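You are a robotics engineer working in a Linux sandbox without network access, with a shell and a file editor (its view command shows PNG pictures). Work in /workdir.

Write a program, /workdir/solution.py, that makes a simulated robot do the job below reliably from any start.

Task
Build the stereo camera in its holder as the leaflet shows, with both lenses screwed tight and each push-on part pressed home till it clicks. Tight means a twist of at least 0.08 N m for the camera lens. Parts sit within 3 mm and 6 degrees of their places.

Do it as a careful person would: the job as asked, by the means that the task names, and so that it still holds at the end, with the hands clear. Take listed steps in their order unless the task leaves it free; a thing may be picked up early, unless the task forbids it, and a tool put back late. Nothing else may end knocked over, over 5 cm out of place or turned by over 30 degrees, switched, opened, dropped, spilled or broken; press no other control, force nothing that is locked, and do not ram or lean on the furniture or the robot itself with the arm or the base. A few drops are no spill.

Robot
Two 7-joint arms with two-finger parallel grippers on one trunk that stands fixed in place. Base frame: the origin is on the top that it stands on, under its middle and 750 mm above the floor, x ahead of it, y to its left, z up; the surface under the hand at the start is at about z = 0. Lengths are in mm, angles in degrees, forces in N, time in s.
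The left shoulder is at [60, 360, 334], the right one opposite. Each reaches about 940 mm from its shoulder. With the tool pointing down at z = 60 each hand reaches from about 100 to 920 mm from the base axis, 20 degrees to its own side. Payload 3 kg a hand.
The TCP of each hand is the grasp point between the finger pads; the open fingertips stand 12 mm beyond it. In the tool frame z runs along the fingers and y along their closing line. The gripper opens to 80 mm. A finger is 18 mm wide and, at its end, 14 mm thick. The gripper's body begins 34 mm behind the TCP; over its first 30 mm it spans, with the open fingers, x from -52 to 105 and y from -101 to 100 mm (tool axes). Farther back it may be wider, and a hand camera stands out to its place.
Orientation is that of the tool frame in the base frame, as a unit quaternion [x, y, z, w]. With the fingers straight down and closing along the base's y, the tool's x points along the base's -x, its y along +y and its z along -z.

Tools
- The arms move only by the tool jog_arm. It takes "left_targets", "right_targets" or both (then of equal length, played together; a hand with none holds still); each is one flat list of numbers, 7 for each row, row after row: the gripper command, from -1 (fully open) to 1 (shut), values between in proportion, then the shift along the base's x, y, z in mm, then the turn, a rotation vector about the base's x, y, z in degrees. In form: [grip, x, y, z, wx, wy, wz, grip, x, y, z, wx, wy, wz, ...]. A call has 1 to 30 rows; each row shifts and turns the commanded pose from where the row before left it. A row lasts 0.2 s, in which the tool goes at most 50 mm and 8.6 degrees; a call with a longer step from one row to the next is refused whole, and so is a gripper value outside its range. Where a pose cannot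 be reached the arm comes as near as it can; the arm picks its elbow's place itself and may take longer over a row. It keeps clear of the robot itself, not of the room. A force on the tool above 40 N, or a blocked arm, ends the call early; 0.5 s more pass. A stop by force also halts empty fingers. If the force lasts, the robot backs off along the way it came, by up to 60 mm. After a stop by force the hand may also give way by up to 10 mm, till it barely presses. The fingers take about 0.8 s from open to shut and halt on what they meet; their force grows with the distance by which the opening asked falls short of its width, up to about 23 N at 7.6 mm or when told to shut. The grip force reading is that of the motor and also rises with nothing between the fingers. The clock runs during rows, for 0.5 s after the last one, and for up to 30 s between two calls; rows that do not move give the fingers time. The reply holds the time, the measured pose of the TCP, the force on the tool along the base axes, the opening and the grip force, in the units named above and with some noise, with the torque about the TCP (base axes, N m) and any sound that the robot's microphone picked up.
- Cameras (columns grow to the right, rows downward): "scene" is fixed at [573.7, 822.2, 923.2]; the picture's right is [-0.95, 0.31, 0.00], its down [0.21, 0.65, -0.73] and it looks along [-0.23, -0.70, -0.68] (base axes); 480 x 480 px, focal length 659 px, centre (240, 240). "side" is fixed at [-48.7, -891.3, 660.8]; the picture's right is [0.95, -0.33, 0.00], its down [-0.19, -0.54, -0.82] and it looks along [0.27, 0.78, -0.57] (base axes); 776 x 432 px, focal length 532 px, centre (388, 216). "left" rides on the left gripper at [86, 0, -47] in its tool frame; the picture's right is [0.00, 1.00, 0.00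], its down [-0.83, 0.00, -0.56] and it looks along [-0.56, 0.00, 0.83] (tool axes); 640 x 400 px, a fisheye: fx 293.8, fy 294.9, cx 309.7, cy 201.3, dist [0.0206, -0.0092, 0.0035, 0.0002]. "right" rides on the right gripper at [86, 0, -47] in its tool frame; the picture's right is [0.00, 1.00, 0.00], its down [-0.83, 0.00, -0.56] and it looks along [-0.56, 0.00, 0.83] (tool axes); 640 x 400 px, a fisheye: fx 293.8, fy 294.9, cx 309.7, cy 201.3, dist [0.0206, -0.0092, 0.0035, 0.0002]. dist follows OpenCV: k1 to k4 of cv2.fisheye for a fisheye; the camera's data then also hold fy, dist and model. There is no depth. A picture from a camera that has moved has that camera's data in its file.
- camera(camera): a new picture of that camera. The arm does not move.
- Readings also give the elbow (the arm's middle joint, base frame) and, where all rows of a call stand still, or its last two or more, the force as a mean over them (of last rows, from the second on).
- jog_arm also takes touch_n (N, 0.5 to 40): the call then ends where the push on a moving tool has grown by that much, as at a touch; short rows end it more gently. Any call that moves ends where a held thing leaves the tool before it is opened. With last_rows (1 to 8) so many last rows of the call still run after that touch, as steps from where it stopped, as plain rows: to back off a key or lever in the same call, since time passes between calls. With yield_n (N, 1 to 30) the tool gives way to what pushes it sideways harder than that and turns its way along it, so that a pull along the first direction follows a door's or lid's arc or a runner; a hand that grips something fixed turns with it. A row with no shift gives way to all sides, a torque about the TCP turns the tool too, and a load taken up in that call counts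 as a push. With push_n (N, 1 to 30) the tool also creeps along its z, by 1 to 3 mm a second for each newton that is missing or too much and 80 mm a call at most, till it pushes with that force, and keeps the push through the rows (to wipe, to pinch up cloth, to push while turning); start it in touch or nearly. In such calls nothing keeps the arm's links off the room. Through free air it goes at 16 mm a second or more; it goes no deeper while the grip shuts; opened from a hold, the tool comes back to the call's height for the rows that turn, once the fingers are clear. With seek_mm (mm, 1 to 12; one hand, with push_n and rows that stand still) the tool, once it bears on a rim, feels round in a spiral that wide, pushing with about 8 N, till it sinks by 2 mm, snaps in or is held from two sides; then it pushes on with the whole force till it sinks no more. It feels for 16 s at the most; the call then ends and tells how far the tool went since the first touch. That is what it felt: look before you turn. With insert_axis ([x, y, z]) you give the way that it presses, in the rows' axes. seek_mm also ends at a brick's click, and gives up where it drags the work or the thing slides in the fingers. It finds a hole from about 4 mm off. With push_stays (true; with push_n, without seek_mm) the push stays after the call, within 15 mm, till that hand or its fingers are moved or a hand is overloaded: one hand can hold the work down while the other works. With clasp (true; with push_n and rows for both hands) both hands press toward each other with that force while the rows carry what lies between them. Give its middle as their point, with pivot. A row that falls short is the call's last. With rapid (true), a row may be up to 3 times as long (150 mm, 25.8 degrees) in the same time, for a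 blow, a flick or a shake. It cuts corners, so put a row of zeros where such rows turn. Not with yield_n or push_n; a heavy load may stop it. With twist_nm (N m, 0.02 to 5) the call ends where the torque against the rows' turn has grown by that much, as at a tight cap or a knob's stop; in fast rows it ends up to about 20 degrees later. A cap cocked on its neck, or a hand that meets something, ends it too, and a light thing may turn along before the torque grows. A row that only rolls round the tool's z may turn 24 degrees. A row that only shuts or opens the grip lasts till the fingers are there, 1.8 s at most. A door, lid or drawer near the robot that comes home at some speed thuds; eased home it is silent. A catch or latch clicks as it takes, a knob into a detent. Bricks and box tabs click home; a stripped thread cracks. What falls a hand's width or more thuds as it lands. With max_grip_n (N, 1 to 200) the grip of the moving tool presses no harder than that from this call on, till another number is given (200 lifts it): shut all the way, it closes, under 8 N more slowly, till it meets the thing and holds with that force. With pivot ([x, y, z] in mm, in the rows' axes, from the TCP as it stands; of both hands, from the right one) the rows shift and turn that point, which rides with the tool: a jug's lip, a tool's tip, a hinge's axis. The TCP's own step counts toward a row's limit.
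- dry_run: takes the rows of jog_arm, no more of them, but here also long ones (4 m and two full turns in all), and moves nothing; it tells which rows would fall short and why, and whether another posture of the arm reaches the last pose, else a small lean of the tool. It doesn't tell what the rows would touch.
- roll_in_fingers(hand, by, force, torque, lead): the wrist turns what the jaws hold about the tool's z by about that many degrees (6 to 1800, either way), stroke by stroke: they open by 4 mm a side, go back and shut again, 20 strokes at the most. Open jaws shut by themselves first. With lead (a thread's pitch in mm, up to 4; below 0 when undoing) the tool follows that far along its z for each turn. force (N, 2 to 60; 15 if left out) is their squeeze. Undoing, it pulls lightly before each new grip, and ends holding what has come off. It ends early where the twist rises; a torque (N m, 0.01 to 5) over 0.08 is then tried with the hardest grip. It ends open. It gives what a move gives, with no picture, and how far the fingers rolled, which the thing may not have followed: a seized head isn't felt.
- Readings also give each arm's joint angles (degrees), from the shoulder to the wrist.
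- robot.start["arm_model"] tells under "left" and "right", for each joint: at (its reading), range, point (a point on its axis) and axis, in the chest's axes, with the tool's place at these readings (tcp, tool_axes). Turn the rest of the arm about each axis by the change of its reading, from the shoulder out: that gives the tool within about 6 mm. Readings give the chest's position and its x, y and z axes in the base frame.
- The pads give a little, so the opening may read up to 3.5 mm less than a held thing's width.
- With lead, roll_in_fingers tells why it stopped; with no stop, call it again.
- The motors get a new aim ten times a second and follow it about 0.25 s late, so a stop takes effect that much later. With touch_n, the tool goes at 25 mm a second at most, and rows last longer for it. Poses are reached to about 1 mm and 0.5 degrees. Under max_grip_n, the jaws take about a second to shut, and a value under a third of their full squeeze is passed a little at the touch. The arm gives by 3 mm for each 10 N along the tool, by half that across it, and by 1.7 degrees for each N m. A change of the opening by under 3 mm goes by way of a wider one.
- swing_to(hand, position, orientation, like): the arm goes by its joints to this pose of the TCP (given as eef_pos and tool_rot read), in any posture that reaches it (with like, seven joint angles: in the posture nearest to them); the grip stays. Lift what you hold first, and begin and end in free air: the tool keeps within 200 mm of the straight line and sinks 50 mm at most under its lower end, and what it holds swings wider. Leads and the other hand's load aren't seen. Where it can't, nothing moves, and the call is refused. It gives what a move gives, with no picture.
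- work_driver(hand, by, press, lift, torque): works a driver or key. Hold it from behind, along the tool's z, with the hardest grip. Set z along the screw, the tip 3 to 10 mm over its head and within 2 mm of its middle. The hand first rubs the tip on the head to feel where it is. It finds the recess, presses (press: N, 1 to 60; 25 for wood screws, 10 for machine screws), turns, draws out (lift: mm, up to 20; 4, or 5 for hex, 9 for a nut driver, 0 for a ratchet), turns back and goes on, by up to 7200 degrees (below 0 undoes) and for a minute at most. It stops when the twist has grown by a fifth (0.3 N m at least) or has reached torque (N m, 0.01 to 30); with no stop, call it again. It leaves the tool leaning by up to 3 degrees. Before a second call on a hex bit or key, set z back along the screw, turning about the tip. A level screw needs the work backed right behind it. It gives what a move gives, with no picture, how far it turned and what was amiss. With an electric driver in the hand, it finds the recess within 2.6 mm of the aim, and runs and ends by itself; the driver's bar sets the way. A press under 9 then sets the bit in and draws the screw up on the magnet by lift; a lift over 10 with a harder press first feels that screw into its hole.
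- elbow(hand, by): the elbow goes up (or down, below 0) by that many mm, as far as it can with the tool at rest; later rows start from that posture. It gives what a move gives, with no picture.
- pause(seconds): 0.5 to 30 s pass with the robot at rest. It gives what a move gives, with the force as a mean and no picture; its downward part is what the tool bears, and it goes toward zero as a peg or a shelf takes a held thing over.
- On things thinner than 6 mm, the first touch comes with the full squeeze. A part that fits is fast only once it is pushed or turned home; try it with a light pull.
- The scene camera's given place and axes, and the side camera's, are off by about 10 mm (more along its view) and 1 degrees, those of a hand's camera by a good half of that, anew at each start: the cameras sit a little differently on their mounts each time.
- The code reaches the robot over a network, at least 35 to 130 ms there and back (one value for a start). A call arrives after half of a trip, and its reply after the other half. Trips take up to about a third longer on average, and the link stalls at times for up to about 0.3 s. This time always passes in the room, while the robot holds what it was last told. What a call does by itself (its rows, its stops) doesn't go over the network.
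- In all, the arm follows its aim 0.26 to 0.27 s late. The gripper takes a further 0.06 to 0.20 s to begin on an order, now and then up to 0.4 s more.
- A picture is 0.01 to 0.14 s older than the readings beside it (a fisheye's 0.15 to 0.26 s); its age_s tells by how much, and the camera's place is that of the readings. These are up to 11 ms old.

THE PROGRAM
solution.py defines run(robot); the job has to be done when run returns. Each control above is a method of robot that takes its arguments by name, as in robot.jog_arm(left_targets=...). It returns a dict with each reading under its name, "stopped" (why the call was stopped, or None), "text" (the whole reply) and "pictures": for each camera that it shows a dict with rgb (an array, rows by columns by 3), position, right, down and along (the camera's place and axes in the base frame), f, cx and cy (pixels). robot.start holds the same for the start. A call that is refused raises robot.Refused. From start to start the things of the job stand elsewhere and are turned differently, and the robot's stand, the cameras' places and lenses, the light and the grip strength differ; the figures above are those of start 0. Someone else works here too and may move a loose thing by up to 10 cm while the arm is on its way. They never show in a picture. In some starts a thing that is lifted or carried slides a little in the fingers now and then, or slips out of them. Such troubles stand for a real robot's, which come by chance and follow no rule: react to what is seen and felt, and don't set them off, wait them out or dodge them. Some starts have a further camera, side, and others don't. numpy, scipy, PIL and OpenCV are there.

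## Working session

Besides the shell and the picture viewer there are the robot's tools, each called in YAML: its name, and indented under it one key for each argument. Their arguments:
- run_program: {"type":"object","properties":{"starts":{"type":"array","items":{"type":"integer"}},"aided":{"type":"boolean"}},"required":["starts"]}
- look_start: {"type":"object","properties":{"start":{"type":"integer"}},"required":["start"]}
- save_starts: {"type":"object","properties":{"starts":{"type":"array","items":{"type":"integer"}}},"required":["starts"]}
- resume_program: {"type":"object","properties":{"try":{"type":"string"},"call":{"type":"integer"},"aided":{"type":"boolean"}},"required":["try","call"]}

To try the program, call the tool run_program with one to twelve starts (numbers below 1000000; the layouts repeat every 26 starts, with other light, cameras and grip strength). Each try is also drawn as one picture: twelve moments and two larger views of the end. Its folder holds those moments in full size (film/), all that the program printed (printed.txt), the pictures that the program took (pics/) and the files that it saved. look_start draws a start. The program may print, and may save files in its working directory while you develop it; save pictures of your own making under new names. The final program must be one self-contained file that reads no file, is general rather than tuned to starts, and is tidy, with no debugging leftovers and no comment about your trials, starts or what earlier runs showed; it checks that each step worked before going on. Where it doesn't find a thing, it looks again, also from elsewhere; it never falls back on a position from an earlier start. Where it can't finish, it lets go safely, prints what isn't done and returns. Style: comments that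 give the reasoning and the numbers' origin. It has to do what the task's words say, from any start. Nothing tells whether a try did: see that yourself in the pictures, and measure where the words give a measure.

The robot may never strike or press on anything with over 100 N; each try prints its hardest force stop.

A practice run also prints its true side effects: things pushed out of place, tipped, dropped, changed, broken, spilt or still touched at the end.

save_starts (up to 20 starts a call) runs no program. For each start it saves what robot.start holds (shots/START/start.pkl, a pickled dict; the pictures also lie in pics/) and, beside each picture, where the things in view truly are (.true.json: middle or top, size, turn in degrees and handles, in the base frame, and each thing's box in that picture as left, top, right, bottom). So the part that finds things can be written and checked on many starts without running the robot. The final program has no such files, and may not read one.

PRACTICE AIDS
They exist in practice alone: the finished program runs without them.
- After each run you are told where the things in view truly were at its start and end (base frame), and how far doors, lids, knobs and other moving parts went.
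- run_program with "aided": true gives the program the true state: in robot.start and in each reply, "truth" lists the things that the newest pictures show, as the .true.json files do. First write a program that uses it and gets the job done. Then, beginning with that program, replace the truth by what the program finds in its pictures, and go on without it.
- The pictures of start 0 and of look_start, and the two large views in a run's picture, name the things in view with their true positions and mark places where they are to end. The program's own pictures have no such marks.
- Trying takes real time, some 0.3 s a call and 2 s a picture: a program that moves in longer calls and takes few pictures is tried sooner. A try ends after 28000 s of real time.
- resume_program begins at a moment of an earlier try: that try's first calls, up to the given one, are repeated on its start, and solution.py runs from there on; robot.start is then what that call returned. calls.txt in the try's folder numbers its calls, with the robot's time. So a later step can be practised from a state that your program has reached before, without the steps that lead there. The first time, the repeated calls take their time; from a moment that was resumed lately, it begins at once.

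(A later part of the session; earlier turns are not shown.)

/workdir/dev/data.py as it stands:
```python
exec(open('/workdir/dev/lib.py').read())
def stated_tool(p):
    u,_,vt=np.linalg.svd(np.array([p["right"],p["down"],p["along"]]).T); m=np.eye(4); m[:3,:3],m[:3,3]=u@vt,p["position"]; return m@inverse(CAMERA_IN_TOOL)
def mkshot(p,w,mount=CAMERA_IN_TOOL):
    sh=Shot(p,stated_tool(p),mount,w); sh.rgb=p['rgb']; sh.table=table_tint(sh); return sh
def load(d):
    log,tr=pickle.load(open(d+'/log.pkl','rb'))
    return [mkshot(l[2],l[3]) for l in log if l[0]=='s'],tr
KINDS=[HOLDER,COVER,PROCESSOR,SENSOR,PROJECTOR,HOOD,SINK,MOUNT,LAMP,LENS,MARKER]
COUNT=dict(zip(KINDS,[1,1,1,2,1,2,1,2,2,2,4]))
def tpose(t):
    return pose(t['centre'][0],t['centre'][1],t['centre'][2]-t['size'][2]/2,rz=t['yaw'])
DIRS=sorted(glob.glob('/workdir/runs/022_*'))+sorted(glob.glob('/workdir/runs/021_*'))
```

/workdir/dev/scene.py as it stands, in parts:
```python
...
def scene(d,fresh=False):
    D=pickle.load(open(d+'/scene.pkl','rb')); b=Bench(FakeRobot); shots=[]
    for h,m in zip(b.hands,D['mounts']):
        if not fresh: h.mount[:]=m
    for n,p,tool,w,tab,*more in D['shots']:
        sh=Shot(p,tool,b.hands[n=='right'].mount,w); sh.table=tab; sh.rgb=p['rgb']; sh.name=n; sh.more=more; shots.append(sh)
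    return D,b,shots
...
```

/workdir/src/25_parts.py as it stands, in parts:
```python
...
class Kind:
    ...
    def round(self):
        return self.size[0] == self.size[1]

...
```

```bash
cd /workdir && cat dev/mk.sh dev/spy.py dev/run_job.py dev/run_exp.py dev/scene.py dev/vstray.py dev/lib.py dev/summ.sh dev/show.py dev/drops.py
```

```text
#!/bin/bash
cd /workdir; { for f in src/[0-8]*.py; do cat $f; echo; echo; done; cat dev/spy.py -; } > solution.py
import pickle, re, time, traceback
np.set_printoptions(suppress=True, precision=2, linewidth=200)
def short(t):
    return ' | '.join(l[:(75 if l.startswith("stopped in") else 260)] for l in t.split('\n') if l.strip() and not re.match(r'(left|right)_(eef|tool|contact|moment|grip|joint|elbow|mean)|chest|time|stops so far|(left|right) joints allow',l))
class Spy:
    """Logs every call of the program."""
    def __init__(s,robot):
        s.robot=robot; s.start=robot.start; s.Refused=robot.Refused; s.n=0; s.pics=[]; s.truth={}; s.log=open('spy.txt','w'); s.last=dict(robot.start); s.t0=time.time()
    def say(s,*a): print(*a,file=s.log,flush=True)
    def __getattr__(s,name):
        f=getattr(s.robot,name)
        def call(**kw):
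            s.n+=1
            try: r=f(**kw)
            except s.Refused as e:
                s.say(s.n,name,'REFUSED',e); raise
            h=kw.get('hand') or kw.get('camera') or ('left' if 'left_targets' in kw else 'right')
            rows=np.array(kw.get(h+'_targets',[0]*7)).reshape(-1,7); opt={k:v for k,v in kw.items() if 'targets' not in k}
            for t in r.get('truth') or []: s.truth[(t['name'],tuple(t['centre']))]=t
            if r.get('truth'): s.seen=r['truth']
            if name=='camera':
                s.say(s.n,'camera',h)
            elif name=='dry_run': s.say(s.n,'dry',h,len(rows),short(r['text'])[:200])
            else:
                s.last=r; m=np.eye(4); m[:3,:3]=Rotation.from_quat(r[h+'_tool_rot']).as_matrix()
                s.say(s.n,name[:3],h[0],len(rows),'g%.2f'%rows[-1,0],opt or '','t%.0f'%r['time'],np.array(r[h+'_eef_pos']),'yaw%.0f tip%.0f'%(yaw_of(m),math.degrees(math.atan2(m[2,0],-m[2,2]))),'F',np.array(r[h+'_contact_force']),'w',r[h+'_grip_width'],'q',np.round(r[h+'_joint angles']).astype(int),short(r['text']))
            return r
        return call
def fmt(s): return '%s y%d t%d s%d h%d o%d c%.1f'%(s.hand.name[0],s.hand.polar(s.tool)[3],*s.grasp.hold[:3],s.opening-s.grasp.width,s.cost)
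def run(robot):
    global say
    spy=Spy(robot); say=lambda *a: spy.say('   #',*a); B=Builder(spy); b=B.bench; shots=[]
    look=Hand.look
    def look2(self):
        got=[]
        class R: 
            def camera(_,**kw):
                r=spy.camera(**kw); got.append(r); return r
        self.robot=R(); sh=look(self); self.robot=spy
        shots.append((self.name,got[0]['pictures'][self.name],sh.tool,self.opening,sh.table,spy.n,[(t.kind.name,t.place,t.seated,t.held) for t in b.things],got[0].get('truth'))); return sh
    Hand.look=look2
    check=Builder.check_load
    def check2(self,hand,thing,shot):
        P=shot.tool@thing.held@pose(z=thing.kind.size[2]/2)
        c=[t for t in getattr(spy,'seen',[]) if t['name']==thing.kind.name]
        if c:
            t=min(c,key=lambda t:np.linalg.norm(t['centre']-P[:3,3])); say('truth in hand',shot.tool[:3,:3].T@(t['centre']-P[:3,3]),'tilt',t['tilt'],'yaw %.0f'%wrap(t['yaw']-yaw_of(P),180))
        check(self,hand,thing,shot)
    Builder.check_load=check2
    survey=Bench.survey; D={}
    def survey2(self):
        survey(self)
        if D: return
        say('SURVEY',self.holder.place[:2,3],'%.2f'%yaw_of(self.holder.place),[(inverse(CAMERA_IN_TOOL)@h.mount)[:3,3] for h in self.hands],'cpu %.0f'%time.process_time())
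        D.update(mounts=[h.mount for h in b.hands],holder=b.holder.place,things=[(t.kind.name,t.place) for t in b.things],walls=b.walls)
    Bench.survey=survey2
    give_up=Builder.give_up
    def give_up2(self): D['failed']=True; give_up(self)
    Builder.give_up=give_up2
    try: B.build(); say('FAILED' if 'failed' in D else 'DONE')
    except Exception:
        say('FAILED',traceback.format_exc())
        for h in b.hands: h.look()
    say('REAL %.0f cpu %.0f'%(time.time()-spy.t0,time.process_time()))
    pickle.dump(dict(D,shots=shots,truth=list(spy.truth.values())),open('scene.pkl','wb'))
def fmt(s): return '%s y%d t%d s%d h%d o%d c%.1f'%(s.hand.name[0],s.hand.polar(s.tool)[3],*s.grasp.hold[:3],s.opening-s.grasp.width,s.cost)
def run(robot):
    global say
    spy=Spy(robot); say=lambda *a: spy.say('   #',*a); B=Builder(spy); b=B.bench; shots=[]
    look=Hand.look
    def look2(self):
        got=[]
        class R: 
            def camera(_,**kw):
                r=spy.camera(**kw); got.append(r); return r
        self.robot=R(); sh=look(self); self.robot=spy
        shots.append((self.name,got[0]['pictures'][self.name],sh.tool,self.opening,sh.table,spy.n,[(t.kind.name,t.place,t.seated,t.held) for t in b.things],got[0].get('truth'))); return sh
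    Hand.look=look2
    check=Builder.check_load
    def check2(self,hand,thing,shot):
        P=shot.tool@thing.held@pose(z=thing.kind.size[2]/2)
        c=[t for t in getattr(spy,'seen',[]) if t['name']==thing.kind.name]
        if c:
            t=min(c,key=lambda t:np.linalg.norm(t['centre']-P[:3,3])); say('truth in hand',shot.tool[:3,:3].T@(t['centre']-P[:3,3]),'tilt',t['tilt'],'yaw %.0f'%wrap(t['yaw']-yaw_of(P),180))
        check(self,hand,thing,shot)
    Builder.check_load=check2
    survey=Bench.survey; D={}
    def survey2(self):
        survey(self)
        say('SURVEY',self.holder.place[:2,3],'%.2f'%yaw_of(self.holder.place),[(inverse(CAMERA_IN_TOOL)@h.mount)[:3,3] for h in self.hands],'cpu %.0f'%time.process_time())
        D.update(mounts=[h.mount for h in b.hands],holder=b.holder.place,things=[(t.kind.name,t.place) for t in b.things],walls=b.walls)
    Bench.survey=survey2
    try: experiment(B,spy); say('DONE')
    except Exception:
        say('FAILED',traceback.format_exc())
        for h in b.hands: h.look()
    say('REAL %.0f cpu %.0f'%(time.time()-spy.t0,time.process_time()))
    pickle.dump(dict(D,shots=shots,truth=list(spy.truth.values())),open('scene.pkl','wb'))

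def experiment(B,spy):
    import os
    start=int(os.getcwd().split('start')[-1]); b=B.bench; b.survey()
    (latch if start>=138 else drops)(B,spy,np.random.default_rng(start))
def drops(B,spy,rng):
    b=B.bench; gone=set()
    for step in STEPS[:6]+STEPS[7:]+STEPS[6:7]:
        for _ in step.seats:
            try:
                thing,plan=B.planner.next_move(step.kind,b.seats(step)[:1] if step.kind is not MARKER else b.seats(step)[_:_+1])
                pick,put=plan[1:3]; hand=pick.hand; B.pick_up(thing,pick)
                rows=rows_through(hand.tool,b.way(hand,shifted(put.tool,z=step.entry+15),thing),hand.command,45.)
                i=rng.integers(1,max(2,len(rows)-2)); hand.aim_opening(thing.width+8)
                hand.jog(rows[:i]+[[hand.command,*r[1:]] for r in rows[i:i+3]]); at=hand.tool; thing.held=None; thing.seated=True
                spy.pause(seconds=3)
                b.travel(hand,tool_down(max(at[0,3],330),at[1,3],310,0,34)); hand.aim_opening(4); hand.jog(hand.still(3)); hand.look()
                c=[t for t in spy.seen if t['name']==thing.kind.name and not any(o is not thing and o.kind is thing.kind and np.hypot(*(o.place[:2,3]-t['centre'][:2]))<5 for o in b.things)]
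                say('DROP',thing.kind.name,'tip',pick.grasp.hold[0],'row',i,len(rows),'hand',at[:3,3],[(t['centre'],t['tilt'],t['yaw']) for t in c])
                if not c: thing.place=pose(-50,0,0); continue
                t=min(c,key=lambda t:np.hypot(*(at[:2,3]-t['centre'][:2]))); thing.place=pose(*t['centre'][:2],max(0,t['centre'][2]-thing.kind.size[2]/2),rz=t['yaw'])
                if t['tilt']>8:
                    d,be=hand.polar(thing.place)[:2]
                    for yaw in (-40,40):
                        v=hand.from_polar(d,be,110,yaw,30)
                        if strain(hand,v)+crowding(carry(v,hand_points(4)))<5 and b.relief().room(carry(v,hand_points(4)))>5 and hand.could_follow(b.way(hand,v)): b.travel(hand,v); hand.look()
            except Trouble as e:
                say('TROUBLE',e)
                for t in b.things: t.held=None
                for h in b.hands: h.set_opening(70); h.follow([shifted(h.tool,z=max(0,150-h.tool[2,3]))])
    b.overview(VIEWS)
def latch(B,spy,rng):
    b=B.bench
    def heard(h): return re.findall(r'heard: ([^|\n]*)',h.reply['text'])
    def push(h,f,tag):
        h.feel_toward(shifted(h.tool,z=-8),f,1.5); say('LATCH',tag,'push',f,heard(h),'z %.1f'%h.tool[2,3],'stopped' if h.reply['stopped'] else 'free'); return heard(h)
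    def pull(h,f,tag):
        h.feel_toward(shifted(h.tool,z=2+f*.4),f,1.5); say('LATCH',tag,'pull',f,heard(h),'z %.1f'%h.tool[2,3],'stopped' if h.reply['stopped'] else 'free'); return not h.reply['stopped']
    sink=Builder.sink
    def sink2(self,hand,goal,step):
        gap=sink(self,hand,goal,step); tag=step.kind.name; say('LATCH',tag,'sunk',hand.clicks,'goal %.1f'%goal[2,3]); home=hand.tool
        for f in (2,4,7,10,15):
            if pull(hand,f,tag) or heard(hand): break
        for f in (5,10,14):
            for _ in range(2):
                if push(hand,f,tag): break
            else: continue
            break
        popped=False
        for tilt in (1,2,3):
            hand.jog([[1,0,0,0,*(hand.tool[:3,0]*1.0)]]); say('LATCH',tag,'tilt',tilt,heard(hand))
            if heard(hand) or push(hand,14,tag): popped=True; break
        hand.jog([[1,0,0,0,*turn_between(hand.tool,home)]]); say('LATCH',tag,'level',heard(hand))
        if popped and not heard(hand):
            for lift in (0,0,2,5,10):
                if lift: hand.jog([[1,0,0,lift,0,0,0]]); say('LATCH',tag,'lift',lift,heard(hand)); hand.feel_toward(shifted(hand.tool,z=-lift),5,2.); say('LATCH',tag,'down',heard(hand))
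                if heard(hand) or push(hand,10,tag): break
        pull(hand,2,tag); push(hand,5,tag)
        return gap
    Builder.sink=sink2
    for step in (STEPS[0],STEPS[1],STEPS[6],STEPS[7],STEPS[8]): B.do_step(step)
exec(open('/workdir/dev/data.py').read())
class FakeRobot:
    start=pickle.load(open('/workdir/shots/0/start.pkl','rb'))
def scene(d,fresh=False):
    D=pickle.load(open(d+'/scene.pkl','rb')); b=Bench(FakeRobot); shots=[]
    for h,m in zip(b.hands,D['mounts']):
        if not fresh: h.mount[:]=m
    for n,p,tool,w,tab,*more in D['shots']:
        sh=Shot(p,tool,b.hands[n=='right'].mount,w); sh.table=tab; sh.rgb=p['rgb']; sh.name=n; sh.more=more; shots.append(sh)
    return D,b,shots
def recal(b,shots,verbose=True):
    far=[s for s in shots if s.tool[2,3]>250]
    H=finds(far[:6],HOLDER,(PLAN_X>100)&(PLAN_X<520),2)[0][1]; out=[]
    for h in b.hands:
        mine=[min([s for s in far[:6] if s.name==h.name],key=lambda s:apart(s.camera,H))]+[s for s in shots if s.name==h.name and s.tool[2,3]<250]
        P=calibrate_on_holder(mine,H); d=inverse(CAMERA_IN_TOOL)@h.mount; out.append(P)
        if verbose: print('CAL',h.name,len(mine),P[:3,3],'%.2f'%yaw_of(P),d[:3,3],turn_between(np.eye(4),d))
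    return out
BYNAME={k.name:k for k in KINDS}
def bench_of(d):
    D=pickle.load(open(d+'/scene.pkl','rb')); b=Bench(FakeRobot)
    b.holder=Thing(HOLDER,D['holder']); b.things=[Thing(BYNAME[n],p) for n,p in D['things']]; b.walls=D['walls']; b.rack=rack_under(b.things)
    return b
def fmt(s): return '%s y%d t%d s%d h%d o%d c%.1f'%(s.hand.name[0],s.hand.polar(s.tool)[3],*s.grasp.hold[:3],s.opening-s.grasp.width,s.cost)
exec(open('/workdir/dev/drops.py').read().split("if __name__")[0])
import time
tiles=[]
for run,k,hand,c,tilt,yaw,shots,b in drop_cases():
    if len(shots)<3: continue
    t=time.time(); others=[(t.kind.shape,t.place) for t in b.things+[b.holder] if t.kind.colour==k.colour or k.colour in (WHITE,BLACK)]
    g=np.mgrid[-45:46:3,-45:46:3,4:95:3].reshape(3,31,-1).transpose(1,2,0)+(c[0]+7,c[1]-8,0)
    sc=blob_scores(shots[1:],k,g,others); m=g[np.unravel_index(sc.argmax(),sc.shape)]
    screens=[(t.kind.shape,t.place) for t in b.things+[b.holder] if apart(t.place,pose(*m))<60+t.kind.size[0]/2]
    P,share,lead=fit_freely(shots[1:],k,[shifted(a,*m) for a in attitudes(k)],screens)
    print(run,shots[1].call,k.name[-8:].ljust(8),'blob',m-c,'%.2f'%sc.max(),'| fit',(P@k.middle)[:3,3]-c,'tilt %.0f/%d'%(math.degrees(math.acos(np.clip(P[2,2],-1,1))),tilt),'share %.2f lead %d %.0fs'%(share,lead,time.time()-t),flush=True)
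    s=shots[1]; tiles.append(overlay(Sighting(s,k.shape,screens),inverse(s.camera)@P,180,'%s %d'%(run,s.call)))
grid(tiles,7,'/workdir/v/m.png')
import glob, pickle, json, sys, os
for _f in sorted(glob.glob('/workdir/src/[0-8]*.py')):
    exec(compile(open(_f).read(), _f, 'exec'))
say=lambda *a: None
np.set_printoptions(suppress=True, precision=2, linewidth=200)
def grid(ims,cols,f):
    ims=list(ims)
    while len(ims)%cols: ims.append(np.zeros_like(ims[0]))
    cv2.imwrite(f,np.vstack([np.hstack(ims[i:i+cols]) for i in range(0,len(ims),cols)])[:,:,::-1])
def overlay(s,seen,n=380,label='',pad=12,gamma=.75):
    pts,found,nor,w=s.match(seen,1.5); px=s.shot.pixels(carry(seen,pts))
    if len(px)==0: return np.zeros((n,n,3),np.uint8)
    c=(px.min(0)+px.max(0))/2; size=(px.max(0)-px.min(0)).max()+2*pad; k=n/size
    A=np.array([[-k,0,n/2+k*c[0]],[0,-k,n/2+k*c[1]]])
    im=cv2.warpAffine(s.shot.rgb,A,(n,n),flags=cv2.INTER_CUBIC); im=(255*(im/255.)**gamma).astype(np.uint8)
    for p,f,ww in zip(px,found,w):
        q=A@[*p,1]; ok=ww>0 and np.linalg.norm(p-f)<1
        cv2.circle(im,(int(q[0]*16),int(q[1]*16)),20,(0,255,0) if ok else (255,0,255),-1,cv2.LINE_AA,4)
    cv2.putText(im,label,(3,n-6),0,.45,(255,255,255),1)
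    return im
#!/bin/bash
for d in runs/$1_*; do echo "== $d $(grep -h REAL $d/spy.txt) moves $(grep -c '# PLAN' $d/spy.txt)"; grep -h "# SLID\|# TROUBLE\|# DONE\|# FAILED\|# GAVE\|# STRAY\|^[A-Za-z]*\(Error\|Trouble\)\|heard: \(thud\|pop\|crack\)\|leaves" $d/spy.txt | cut -c1-230; done
# usage: show.py run call[:crop] ... ; draws believed outlines in red
exec(open('/workdir/dev/scene.py').read())
d='/workdir/runs/'+sys.argv[1]; D=pickle.load(open(d+'/scene.pkl','rb')); ims=[]
for a in sys.argv[2:]:
    c=int(a.rstrip('zn')); n,p,tool,w,tab,call,things,truth=next(s for s in D['shots'] if s[5]==c)
    sh=Shot(p,tool,D['mounts'][n=='right'] if 'mounts' in D else CAMERA_IN_TOOL,w); z=2 if 'z' in a else 1
    im=cv2.resize(p['rgb'][...,::-1],None,fx=z,fy=z,interpolation=cv2.INTER_CUBIC).copy()
    for k,P,seated,held in things if 'n' not in a else ():
        P=tool@held if held is not None else P
        for q in Sighting(sh,BYNAME[k].shape).outline(inverse(sh.camera)@P)[1]: cv2.circle(im,tuple(np.rint(q*z+(z-1)/2).astype(int)),0,(0,0,255),-1)
    if z==2: im=im[400:,320:960].copy()
    cv2.putText(im,str(c),(5,20),0,.6,(255,255,255),2); ims.append(im)
if len(ims)%2: ims.append(ims[0]*0)
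cv2.imwrite('/workdir/v/m.png',np.vstack([np.hstack(ims[i:i+2]) for i in range(0,len(ims),2)]))
exec(open('/workdir/dev/scene.py').read())
import glob,ast
def drop_cases():
    for d in sorted(glob.glob('/workdir/runs/029_start13[013567]')):
        D=pickle.load(open(d+'/scene.pkl','rb')); by={s[5]:s for s in D['shots']}; L=open(d+'/spy.txt').read().split('\n')
        for i,l in enumerate(L):
            if '# DROP' not in l or l.endswith('[]'): continue
            name=l.split('DROP ')[1].split(' tip')[0]; hand=np.array(re.search(r'hand \[(.*?)\]',l)[1].split(),float); c=ast.literal_eval(l[l.index('] [')+2:])
            t=min(c,key=lambda t:np.hypot(*(hand[:2]-t[0][:2]))); calls=[int(L[i-1].split()[0])]
            for m in L[i+1:]:
                if '# PLAN' in m or '# locate' in m or 'TROUBLE' in m or 'FAILED' in m or 'DROP' in m: break
                if re.match(r'\d+ camera',m): calls.append(int(m.split()[0]))
            calls=[c for c in calls if by[c][3]<10]; shots=[]
            for c in calls:
                n,p,tool,w,tab,*more=by[c]; sh=Shot(p,tool,D['mounts'][n=='right'],w); sh.table=tab; sh.rgb=p['rgb']; sh.call=c; shots.append(sh)
            b=Bench(FakeRobot); b.holder=Thing(HOLDER,D['holder']); b.walls=D['walls']; b.things=[Thing(BYNAME[n],p) for n,p in D['things']]; b.rack=rack_under(b.things)
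            before=by[calls[0]][6]; me=[k for k,x in enumerate(before) if x[0]==name and x[2] and apart(x[1],b.things[k].place)<8][-1:]
            b.things=[Thing(BYNAME[x[0]],x[1]) for k,x in enumerate(before) if k not in me]
            yield d[-3:],BYNAME[name],hand,np.array(t[0]),t[1],t[2],shots,b
if __name__=='__main__' and sys.argv[0].endswith('drops.py'):
    tiles=[]
    for run,k,hand,c,tilt,yaw,shots,b in drop_cases():
        s=shots[min(1,len(shots)-1)]
        if len(shots)<2: continue
        p=s.project(c); im=cv2.getRectSubPix(s.rgb[...,::-1].copy(),(110,110),(float(p[0]),float(p[1]))); im=cv2.resize(im,(180,180),interpolation=cv2.INTER_CUBIC)
        cv2.putText(im,'%s %d t%d'%(run,s.call,tilt),(2,12),0,.45,(255,255,255),1); tiles.append(im)
    tiles+=[tiles[0]*0]*(-len(tiles)%7); cv2.imwrite('/workdir/v/m.png',np.vstack([np.hstack(tiles[i:i+7]) for i in range(0,len(tiles),7)]))
```

View /workdir/start0/pics/000_scene.png

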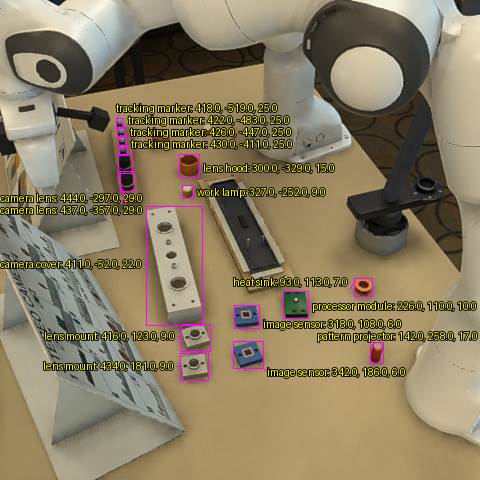

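View /workdir/v/m.png

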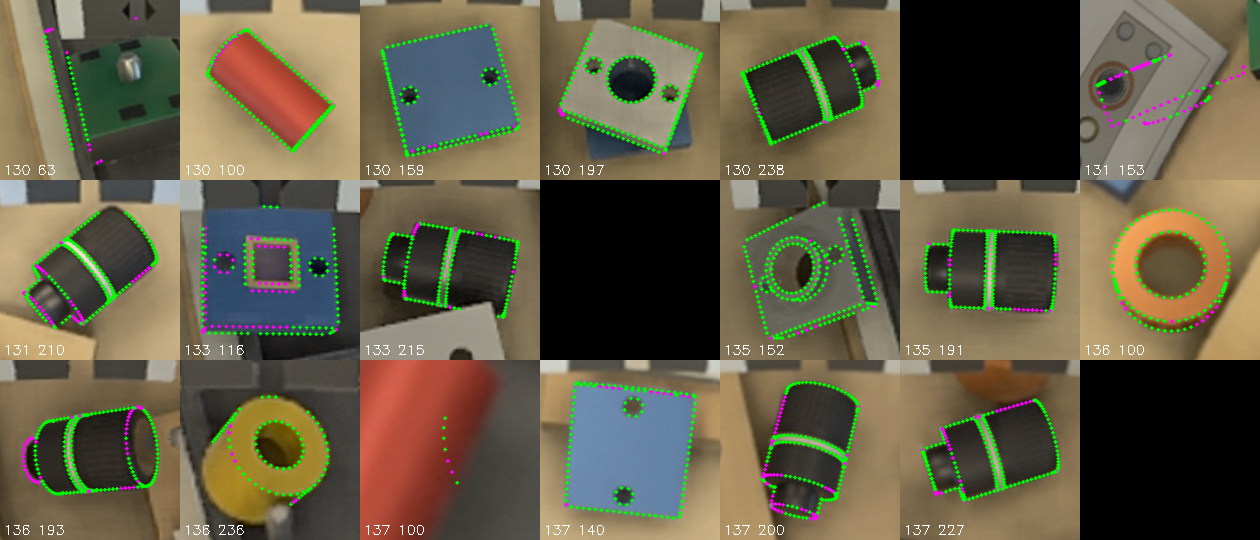

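```bash
cd /workdir && grep -h "# DROP" runs/029_*/spy.txt | cut -c1-200; for s in 163 165 169 173; do echo == $s; grep -n -B8 -m1 "TROUBLE" runs/030_start$s/spy.txt | cut -c1-330; done
```

```text
   # DROP processor module tip 15 row 6 11 hand [249.3 -87.   79.2] [([251.0, -55.0, 45.0], 39, -90.0)]
   # DROP pattern projector tip -30 row 10 24 hand [242.7  55.5  68.9] [([233.0, 120.0, 9.0], 90, -12.0)]
   # DROP heat sink tip 15 row 8 23 hand [167.6  46.9 386.4] [([138.0, 97.0, 16.0], 90, -7.0)]
   # DROP image sensor tip 0 row 1 14 hand [320.2  38.7  51.1] [([319.0, 97.0, 6.0], 0, -102.0)]
   # DROP image sensor tip 0 row 12 17 hand [ 266.3 -160.2   78.6] [([339.0, -96.0, 6.0], 180, -85.0)]
   # DROP lens mount tip 0 row 4 15 hand [354.9 -55.9  74.8] [([402.0, 54.0, 47.0], 6, -88.0)]
   # DROP lens mount tip 0 row 8 16 hand [ 316.6 -120.7   78.4] [([337.0, -103.0, 20.0], 180, 60.0)]
   # DROP camera lens tip -15 row 3 10 hand [ 315.4 -231.5   82.1] [([385.0, -271.0, 21.0], 0, -110.0)]
   # DROP camera lens tip -15 row 8 12 hand [ 250.7 -186.8   94.4] [([361.0, -220.0, 13.0], 90, -80.0)]
   # DROP lens hood tip 0 row 4 8 hand [ 248.8 -183.4  119.3] [([288.0, -339.0, 15.0], 180, 116.0)]
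   # DROP lens hood tip 30 row 15 18 hand [ 250.8 -183.9  117.8] []
   # DROP processor module tip 48 row 23 51 hand [492.9 216.5 287.7] [([472.0, 246.0, 10.0], 0, 137.0)]
   # DROP pattern projector tip 30 row 15 25 hand [337.8 242.4  82.8] [([346.0, 316.0, 9.0], 90, 83.0)]
   # DROP heat sink tip 30 row 9 32 hand [300.3 534.6  64.6] [([265.0, 578.0, 7.0], 0, -118.0)]
   # DROP lens mount tip 15 row 10 19 hand [336.3 214.7  76. ] [([367.0, 282.0, 48.0], 15, -87.0)]
   # DROP lens mount tip 15 row 6 12 hand [310.9 174.4  78.9] [([432.0, 238.0, 19.0], 90, 153.0)]
   # DROP camera lens tip 0 row 3 7 hand [250.2 116.9  95.9] [([339.0, 80.0, 21.0], 0, -74.0)]
   # DROP camera lens tip 0 row 9 12 hand [249.9 114.3  95.7] [([380.0, 89.0, 13.0], 90, -86.0), ([317.0, 33.0, 13.0], 90, 57.0)]
   # DROP processor module tip 15 row 5 12 hand [223.1  -5.9  78.8] [([171.0, 48.0, 10.0], 0, -62.0)]
   # DROP pattern projector tip 15 row 11 14 hand [ 250.6 -110.2   79.7] [([259.0, -73.0, 37.0], 0, -73.0)]
   # DROP heat sink tip -15 row 1 24 hand [172.5 182.8  34.4] [([141.0, 223.0, 7.0], 0, -68.0)]
   # DROP image sensor tip 15 row 6 14 hand [272.  -75.9  89.3] [([266.0, -9.0, 31.0], 14, -99.0)]
   # DROP image sensor tip 30 row 5 20 hand [355.3  79.3 150.4] [([387.0, 171.0, 6.0], 0, -87.0)]
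   # DROP lens mount tip 0 row 5 16 hand [341.1 -40.9  73.5] [([396.0, 91.0, 11.0], 166, 52.0)]
   # DROP lens mount tip 30 row 8 12 hand [271.9 113.5  48.6] [([301.0, 119.0, 9.0], 0, -87.0)]
   # DROP camera lens tip 0 row 5 11 hand [ 294.4 -196.9   94.9] [([314.0, -308.0, 13.0], 90, -77.0)]
   # DROP camera lens tip 0 row 5 10 hand [ 273.6 -198.3   94.1] [([305.0, -343.0, 13.0], 90, 65.0), ([336.0, -244.0, 13.0], 90, -116.0)]
   # DROP processor module tip 15 row 3 9 hand [217.6 -35.3  80.7] [([180.0, 41.0, 10.0], 0, -95.0)]
   # DROP pattern projector tip -30 row 9 18 hand [266.3  10.6  81.9] [([264.0, 76.0, 17.0], 0, -85.0)]
   # DROP heat sink tip -15 row 15 20 hand [252.  -93.3  92. ] [([253.0, -76.0, 27.0], 180, 53.0)]
   # DROP image sensor tip 0 row 4 14 hand [309.2 -28.9  65.8] [([319.0, 12.0, 6.0], 0, -88.0)]
   # DROP image sensor tip 30 row 5 19 hand [331.   62.6  71.9] [([333.0, 112.0, 6.0], 0, -108.0)]
   # DROP lens mount tip 0 row 12 16 hand [ 245.9 -186.1   78.9] [([305.0, -145.0, 18.0], 34, -90.0)]
   # DROP lens mount tip 0 row 4 16 hand [364.8 -24.1  74.9] [([386.0, 36.0, 48.0], 7, -101.0)]
   # DROP camera lens tip -15 row 7 10 hand [ 250.  -184.9   94.4] [([362.0, -232.0, 13.0], 90, -106.0)]
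   # DROP camera lens tip -30 row 3 12 hand [ 310.5 -289.8   79.7] [([295.0, -349.0, 13.0], 90, -77.0)]
   # DROP work lamp tip -15 row 2 9 hand [ 270.3 -264.3   75.8] []
   # DROP work lamp tip -30 row 3 8 hand [ 231.1 -155.3   93.2] [([183.0, -218.0, 9.0], 0, -87.0)]
   # DROP processor module tip 0 row 7 10 hand [249.5  -8.7  57.2] [([248.0, 26.0, 33.0], 6, -92.0)]
   # DROP pattern projector tip -15 row 2 18 hand [257.1 282.6  58.4] [([267.0, 306.0, 9.0], 90, 136.0)]
   # DROP heat sink tip -15 row 9 17 hand [261.3  84.2  79.5] [([259.0, 176.0, 7.0], 180, 91.0)]
   # DROP image sensor tip 0 row 1 14 hand [293.3 136.   69.2] [([293.0, 211.0, 6.0], 0, -96.0)]
   # DROP image sensor tip 0 row 2 17 hand [301.6 197.5  66.4] [([300.0, 253.0, 6.0], 0, -80.0)]
   # DROP lens mount tip 0 row 2 13 hand [343.4  74.5  73.2] [([371.0, 180.0, 9.0], 0, -82.0)]
   # DROP lens mount tip 15 row 6 19 hand [376.5 103.9  97.8] [([366.0, 245.0, 9.0], 180, -172.0)]
   # DROP camera lens tip 0 row 2 8 hand [ 285.1 -123.4   93.9] [([313.0, -168.0, 17.0], 63, -92.0)]
   # DROP camera lens tip 0 row 1 8 hand [ 317.3 -188.8   91.8] [([352.0, -238.0, 37.0], 0, -91.0)]
   # DROP work lamp tip -15 row 6 10 hand [250.6 -43.8  96.3] [([264.0, -100.0, 33.0], 155, -155.0)]
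   # DROP work lamp tip -15 row 9 16 hand [245.4 -94.1  81. ] []
   # DROP lens hood tip 0 row 5 12 hand [ 259.4 -149.6   94.9] []
   # DROP lens hood tip 0 row 4 10 hand [ 255.1 -122.8   94.7] [([264.0, -266.0, 15.0], 180, 127.0)]
   # DROP processor module tip 0 row 4 10 hand [195.3  52.1  78.5] [([161.0, 80.0, 10.0], 0, -68.0)]
   # DROP pattern projector tip -15 row 13 18 hand [255.2  15.7  87.2] [([244.0, 96.0, 29.0], 90, -87.0)]
   # DROP heat sink tip -15 row 3 12 hand [175.1 125.7  67.6] [([132.0, 174.0, 7.0], 0, -95.0)]
   # DROP image sensor tip 15 row 4 14 hand [315.8  61.7  75.5] [([264.0, 165.0, 14.0], 152, -180.0)]
   # DROP image sensor tip 0 row 15 20 hand [257.9 -63.6  76.4] [([319.0, -18.0, 6.0], 0, -91.0)]
   # DROP camera lens tip 0 row 3 8 hand [ 266.  -101.6   95.7] [([334.0, -181.0, 13.0], 90, 153.0)]
   # DROP camera lens tip 0 row 2 10 hand [ 306.9 -168.7   92.1] [([292.0, -220.0, 13.0], 90, -90.0)]
   # DROP work lamp tip 0 row 5 10 hand [232.  -57.6  84. ] [([141.0, -80.0, 11.0], 90, -103.0)]
   # DROP work lamp tip -15 row 5 10 hand [239.3 -62.4  86. ] []
   # DROP lens hood tip 0 row 5 13 hand [ 269.8 -178.9   81.2] [([271.0, -261.0, 15.0], 0, -96.0)]
   # DROP lens hood tip 0 row 5 15 hand [ 264.1 -172.    82.1] [([178.0, -261.0, 15.0], 0, 147.0)]
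== 163
552-   # locate lens hood [ 290.29 -330.64] moved [-0.17  0.74] yaw 0.0 share 0.99
553-436 jog l 4 g-0.45 {'touch_n': 6} t867 [ 291.  -329.7   48.6] yaw-75 tip-0 F [0.6 0.5 0.2] w 57.6 q [ 48  59  31  79 -34  52  13] 
554-437 jog l 6 g-0.45 {'touch_n': 6} t869 [ 290.6 -331.9   22.3] yaw-75 tip-0 F [ 0.1  0.3 -1. ] w 57.6 q [ 50  62  30  76 -35  50  14] 
555-438 jog l 1 g1.00  t870 [ 290.5 -331.7   21.9] yaw-75 tip0 F [ 0.1  0.4 -0.4] w 41.5 q [ 50  62  30  76 -35  51  14] 
556-439 camera left
557-   # bias [-0.25  0.15  0.08] [-0.   -0.21  0.  ] share 0.92
558-440 dry left 12 every row is in reach
559-441 jog l 14 g1.00  t872 [ 281.4 -223.5   73.3] yaw-68 tip-0 F [0.8 0.5 0.1] w 0.0 q [ 38  41  33 109 -34  40  22] stopped in row 8 (left hand): the held thing left the tool; the commanded p
560:   # TROUBLE the part slipped out of the left hand
== 165
157-127 jog l 5 g-0.35 {'touch_n': 6} t241 [250.  116.9  40.1] yaw4 tip15 F [ 0.7 -0.5  1.2] w 54.2 q [ 25  11  24 163  26  18  28] 
158-128 jog l 5 g-0.35 {'touch_n': 6} t243 [251.3 115.7  17.7] yaw4 tip15 F [-0.9  1.2  0.4] w 54.2 q [ 26  17  23 162  24  13  28] 
159-129 jog l 1 g-0.35  t244 [250.1 115.1  16.5] yaw4 tip15 F [ 0.3 -0.7  0.2] w 54.2 q [ 25  17  24 162  26  12  27] 
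160-130 jog l 1 g1.00  t245 [250.  115.1  16.5] yaw4 tip15 F [ 0.3 -0.1  0.4] w 37.1 q [ 25  17  24 162  26  12  27] 
161-131 camera left
162-   # bias [-0.68  0.32  0.45] [0.   0.07 0.  ] share 0.91
163-132 dry left 13 every row is in reach
164-133 jog l 15 g1.00  t247 [267.8  17.5  78.6] yaw2 tip15 F [ 0.4 -1.2 -0.1] w 0.0 q [ 32  12  24 150  16  29  43] stopped in row 7 (left hand): the held thing left the tool; the commanded p
165:   # TROUBLE the part slipped out of the left hand
== 169
234-   # locate lens mount [300.87 171.24] moved [0.29 0.38] yaw -100.8 share 0.96
235-187 jog l 5 g-0.35 {'touch_n': 6} t362 [300.6 170.4  42.7] yaw-11 tip15 F [-0.1 -0.1 -0.7] w 54.6 q [ 21  10  15 162  10  23  16] 
236-188 jog l 6 g-0.35 {'touch_n': 6} t364 [301.6 170.7  17.1] yaw-11 tip15 F [-0.4 -0.4 -1.3] w 54.6 q [ 22  16  13 161   8  17  16] 
237-189 jog l 1 g1.00  t366 [301.5 170.8  17.1] yaw-11 tip15 F [-0.9  0.2 -0.1] w 37.1 q [ 22  16  13 161   8  17  16] 
238-190 camera left
239-   # bias [-0.14  0.35  0.14] [-0.   -0.56  0.  ] share 0.88
240-191 dry left 16 every row is in reach
241-192 jog l 19 g1.00  t368 [313.2  36.7  74. ] yaw-7 tip15 F [0.  0.1 0. ] w 0.0 q [ 30  14  19 146  10  33  33] stopped in row 7 (left hand): the held thing left the tool; the commanded p
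242:   # TROUBLE the part slipped out of the left hand
== 173
333-   # locate work lamp [ 172.6  -358.39] moved [0.13 0.09] yaw -0.0 share 1.00
334-264 jog r 5 g0.25 {'touch_n': 6} t432 [ 178.9 -356.9   48.3] yaw0 tip55 F [ 0.6 -0.6 -0.8] w 29.9 q [-45  18  38 166 -16  57  13] 
335-265 jog r 5 g0.25 {'touch_n': 6} t434 [ 180.7 -357.5   24.4] yaw0 tip55 F [ 0.6  0.  -0.1] w 29.9 q [-42  25  32 164 -22  54  17] 
336-266 jog r 1 g1.00  t435 [ 180.7 -357.9   24.6] yaw0 tip55 F [ 0.1 -0.5 -0.3] w 19.9 q [-42  25  32 164 -22  54  17] 
337-267 camera right
338-   # bias [ 0.53  0.15 -0.36] [0.   0.13 0.  ] share 1.00
339-268 dry right 23 every row is in reach
340-269 jog r 30 g1.00  t437 [ 248.9 -355.9  186.1] yaw0 tip55 F [ 0.2 -0.3  0.6] w 0.1 q [-43 -13  45 157   6  87  -7] heard: thud | stopped in row 7 (right hand): the held thing left the tool; the commanded 
341:   # TROUBLE the part slipped out of the right hand
```

```bash
cd /workdir && grep -B1 "# locate tracking\|# locate camera lens" runs/030_start156/spy.txt | grep camera\ [lr] | head; python - <<'E'
exec(open('/workdir/dev/scene.py').read())
D=pickle.load(open('/workdir/runs/030_start156/scene.pkl','rb'))
print([(s[5],s[0],s[2][:3,3].round()) for s in D['shots']][:8])
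print(D['truth'][0])
E
```

```text
226 camera left
   # locate camera lens [ 443.64 -296.66] moved [-0.55  0.04] yaw -0.0 share 0.87
288 camera right
   # locate camera lens [ 436.78 -356.55] moved [-0.37 -0.28] yaw -0.0 share 0.87
478 camera left
569 camera right
596 camera left
621 camera right
657 camera right
[(5, 'left', array([332., 470., 310.])), (7, 'left', array([440., 279., 309.])), (9, 'left', array([332.,  92., 309.])), (13, 'right', array([ 329., -471.,  310.])), (15, 'right', array([ 440., -279.,  310.])), (17, 'right', array([329., -90., 311.])), (20, 'right', array([250., -74., 131.])), (23, 'right', array([ 249., -118.,  129.]))]
{'name': 'heat sink', 'centre': [93.0, 113.0, 7.0], 'size': [32.0, 32.0, 14.0], 'yaw': -83.0, 'tilt': 0, 'foot_top_z': [0.0, 14.0]}
```

```bash
cd /workdir && python dev/show.py 030_start156 15n 226n 569n 621n
```

```text
(no output)
```

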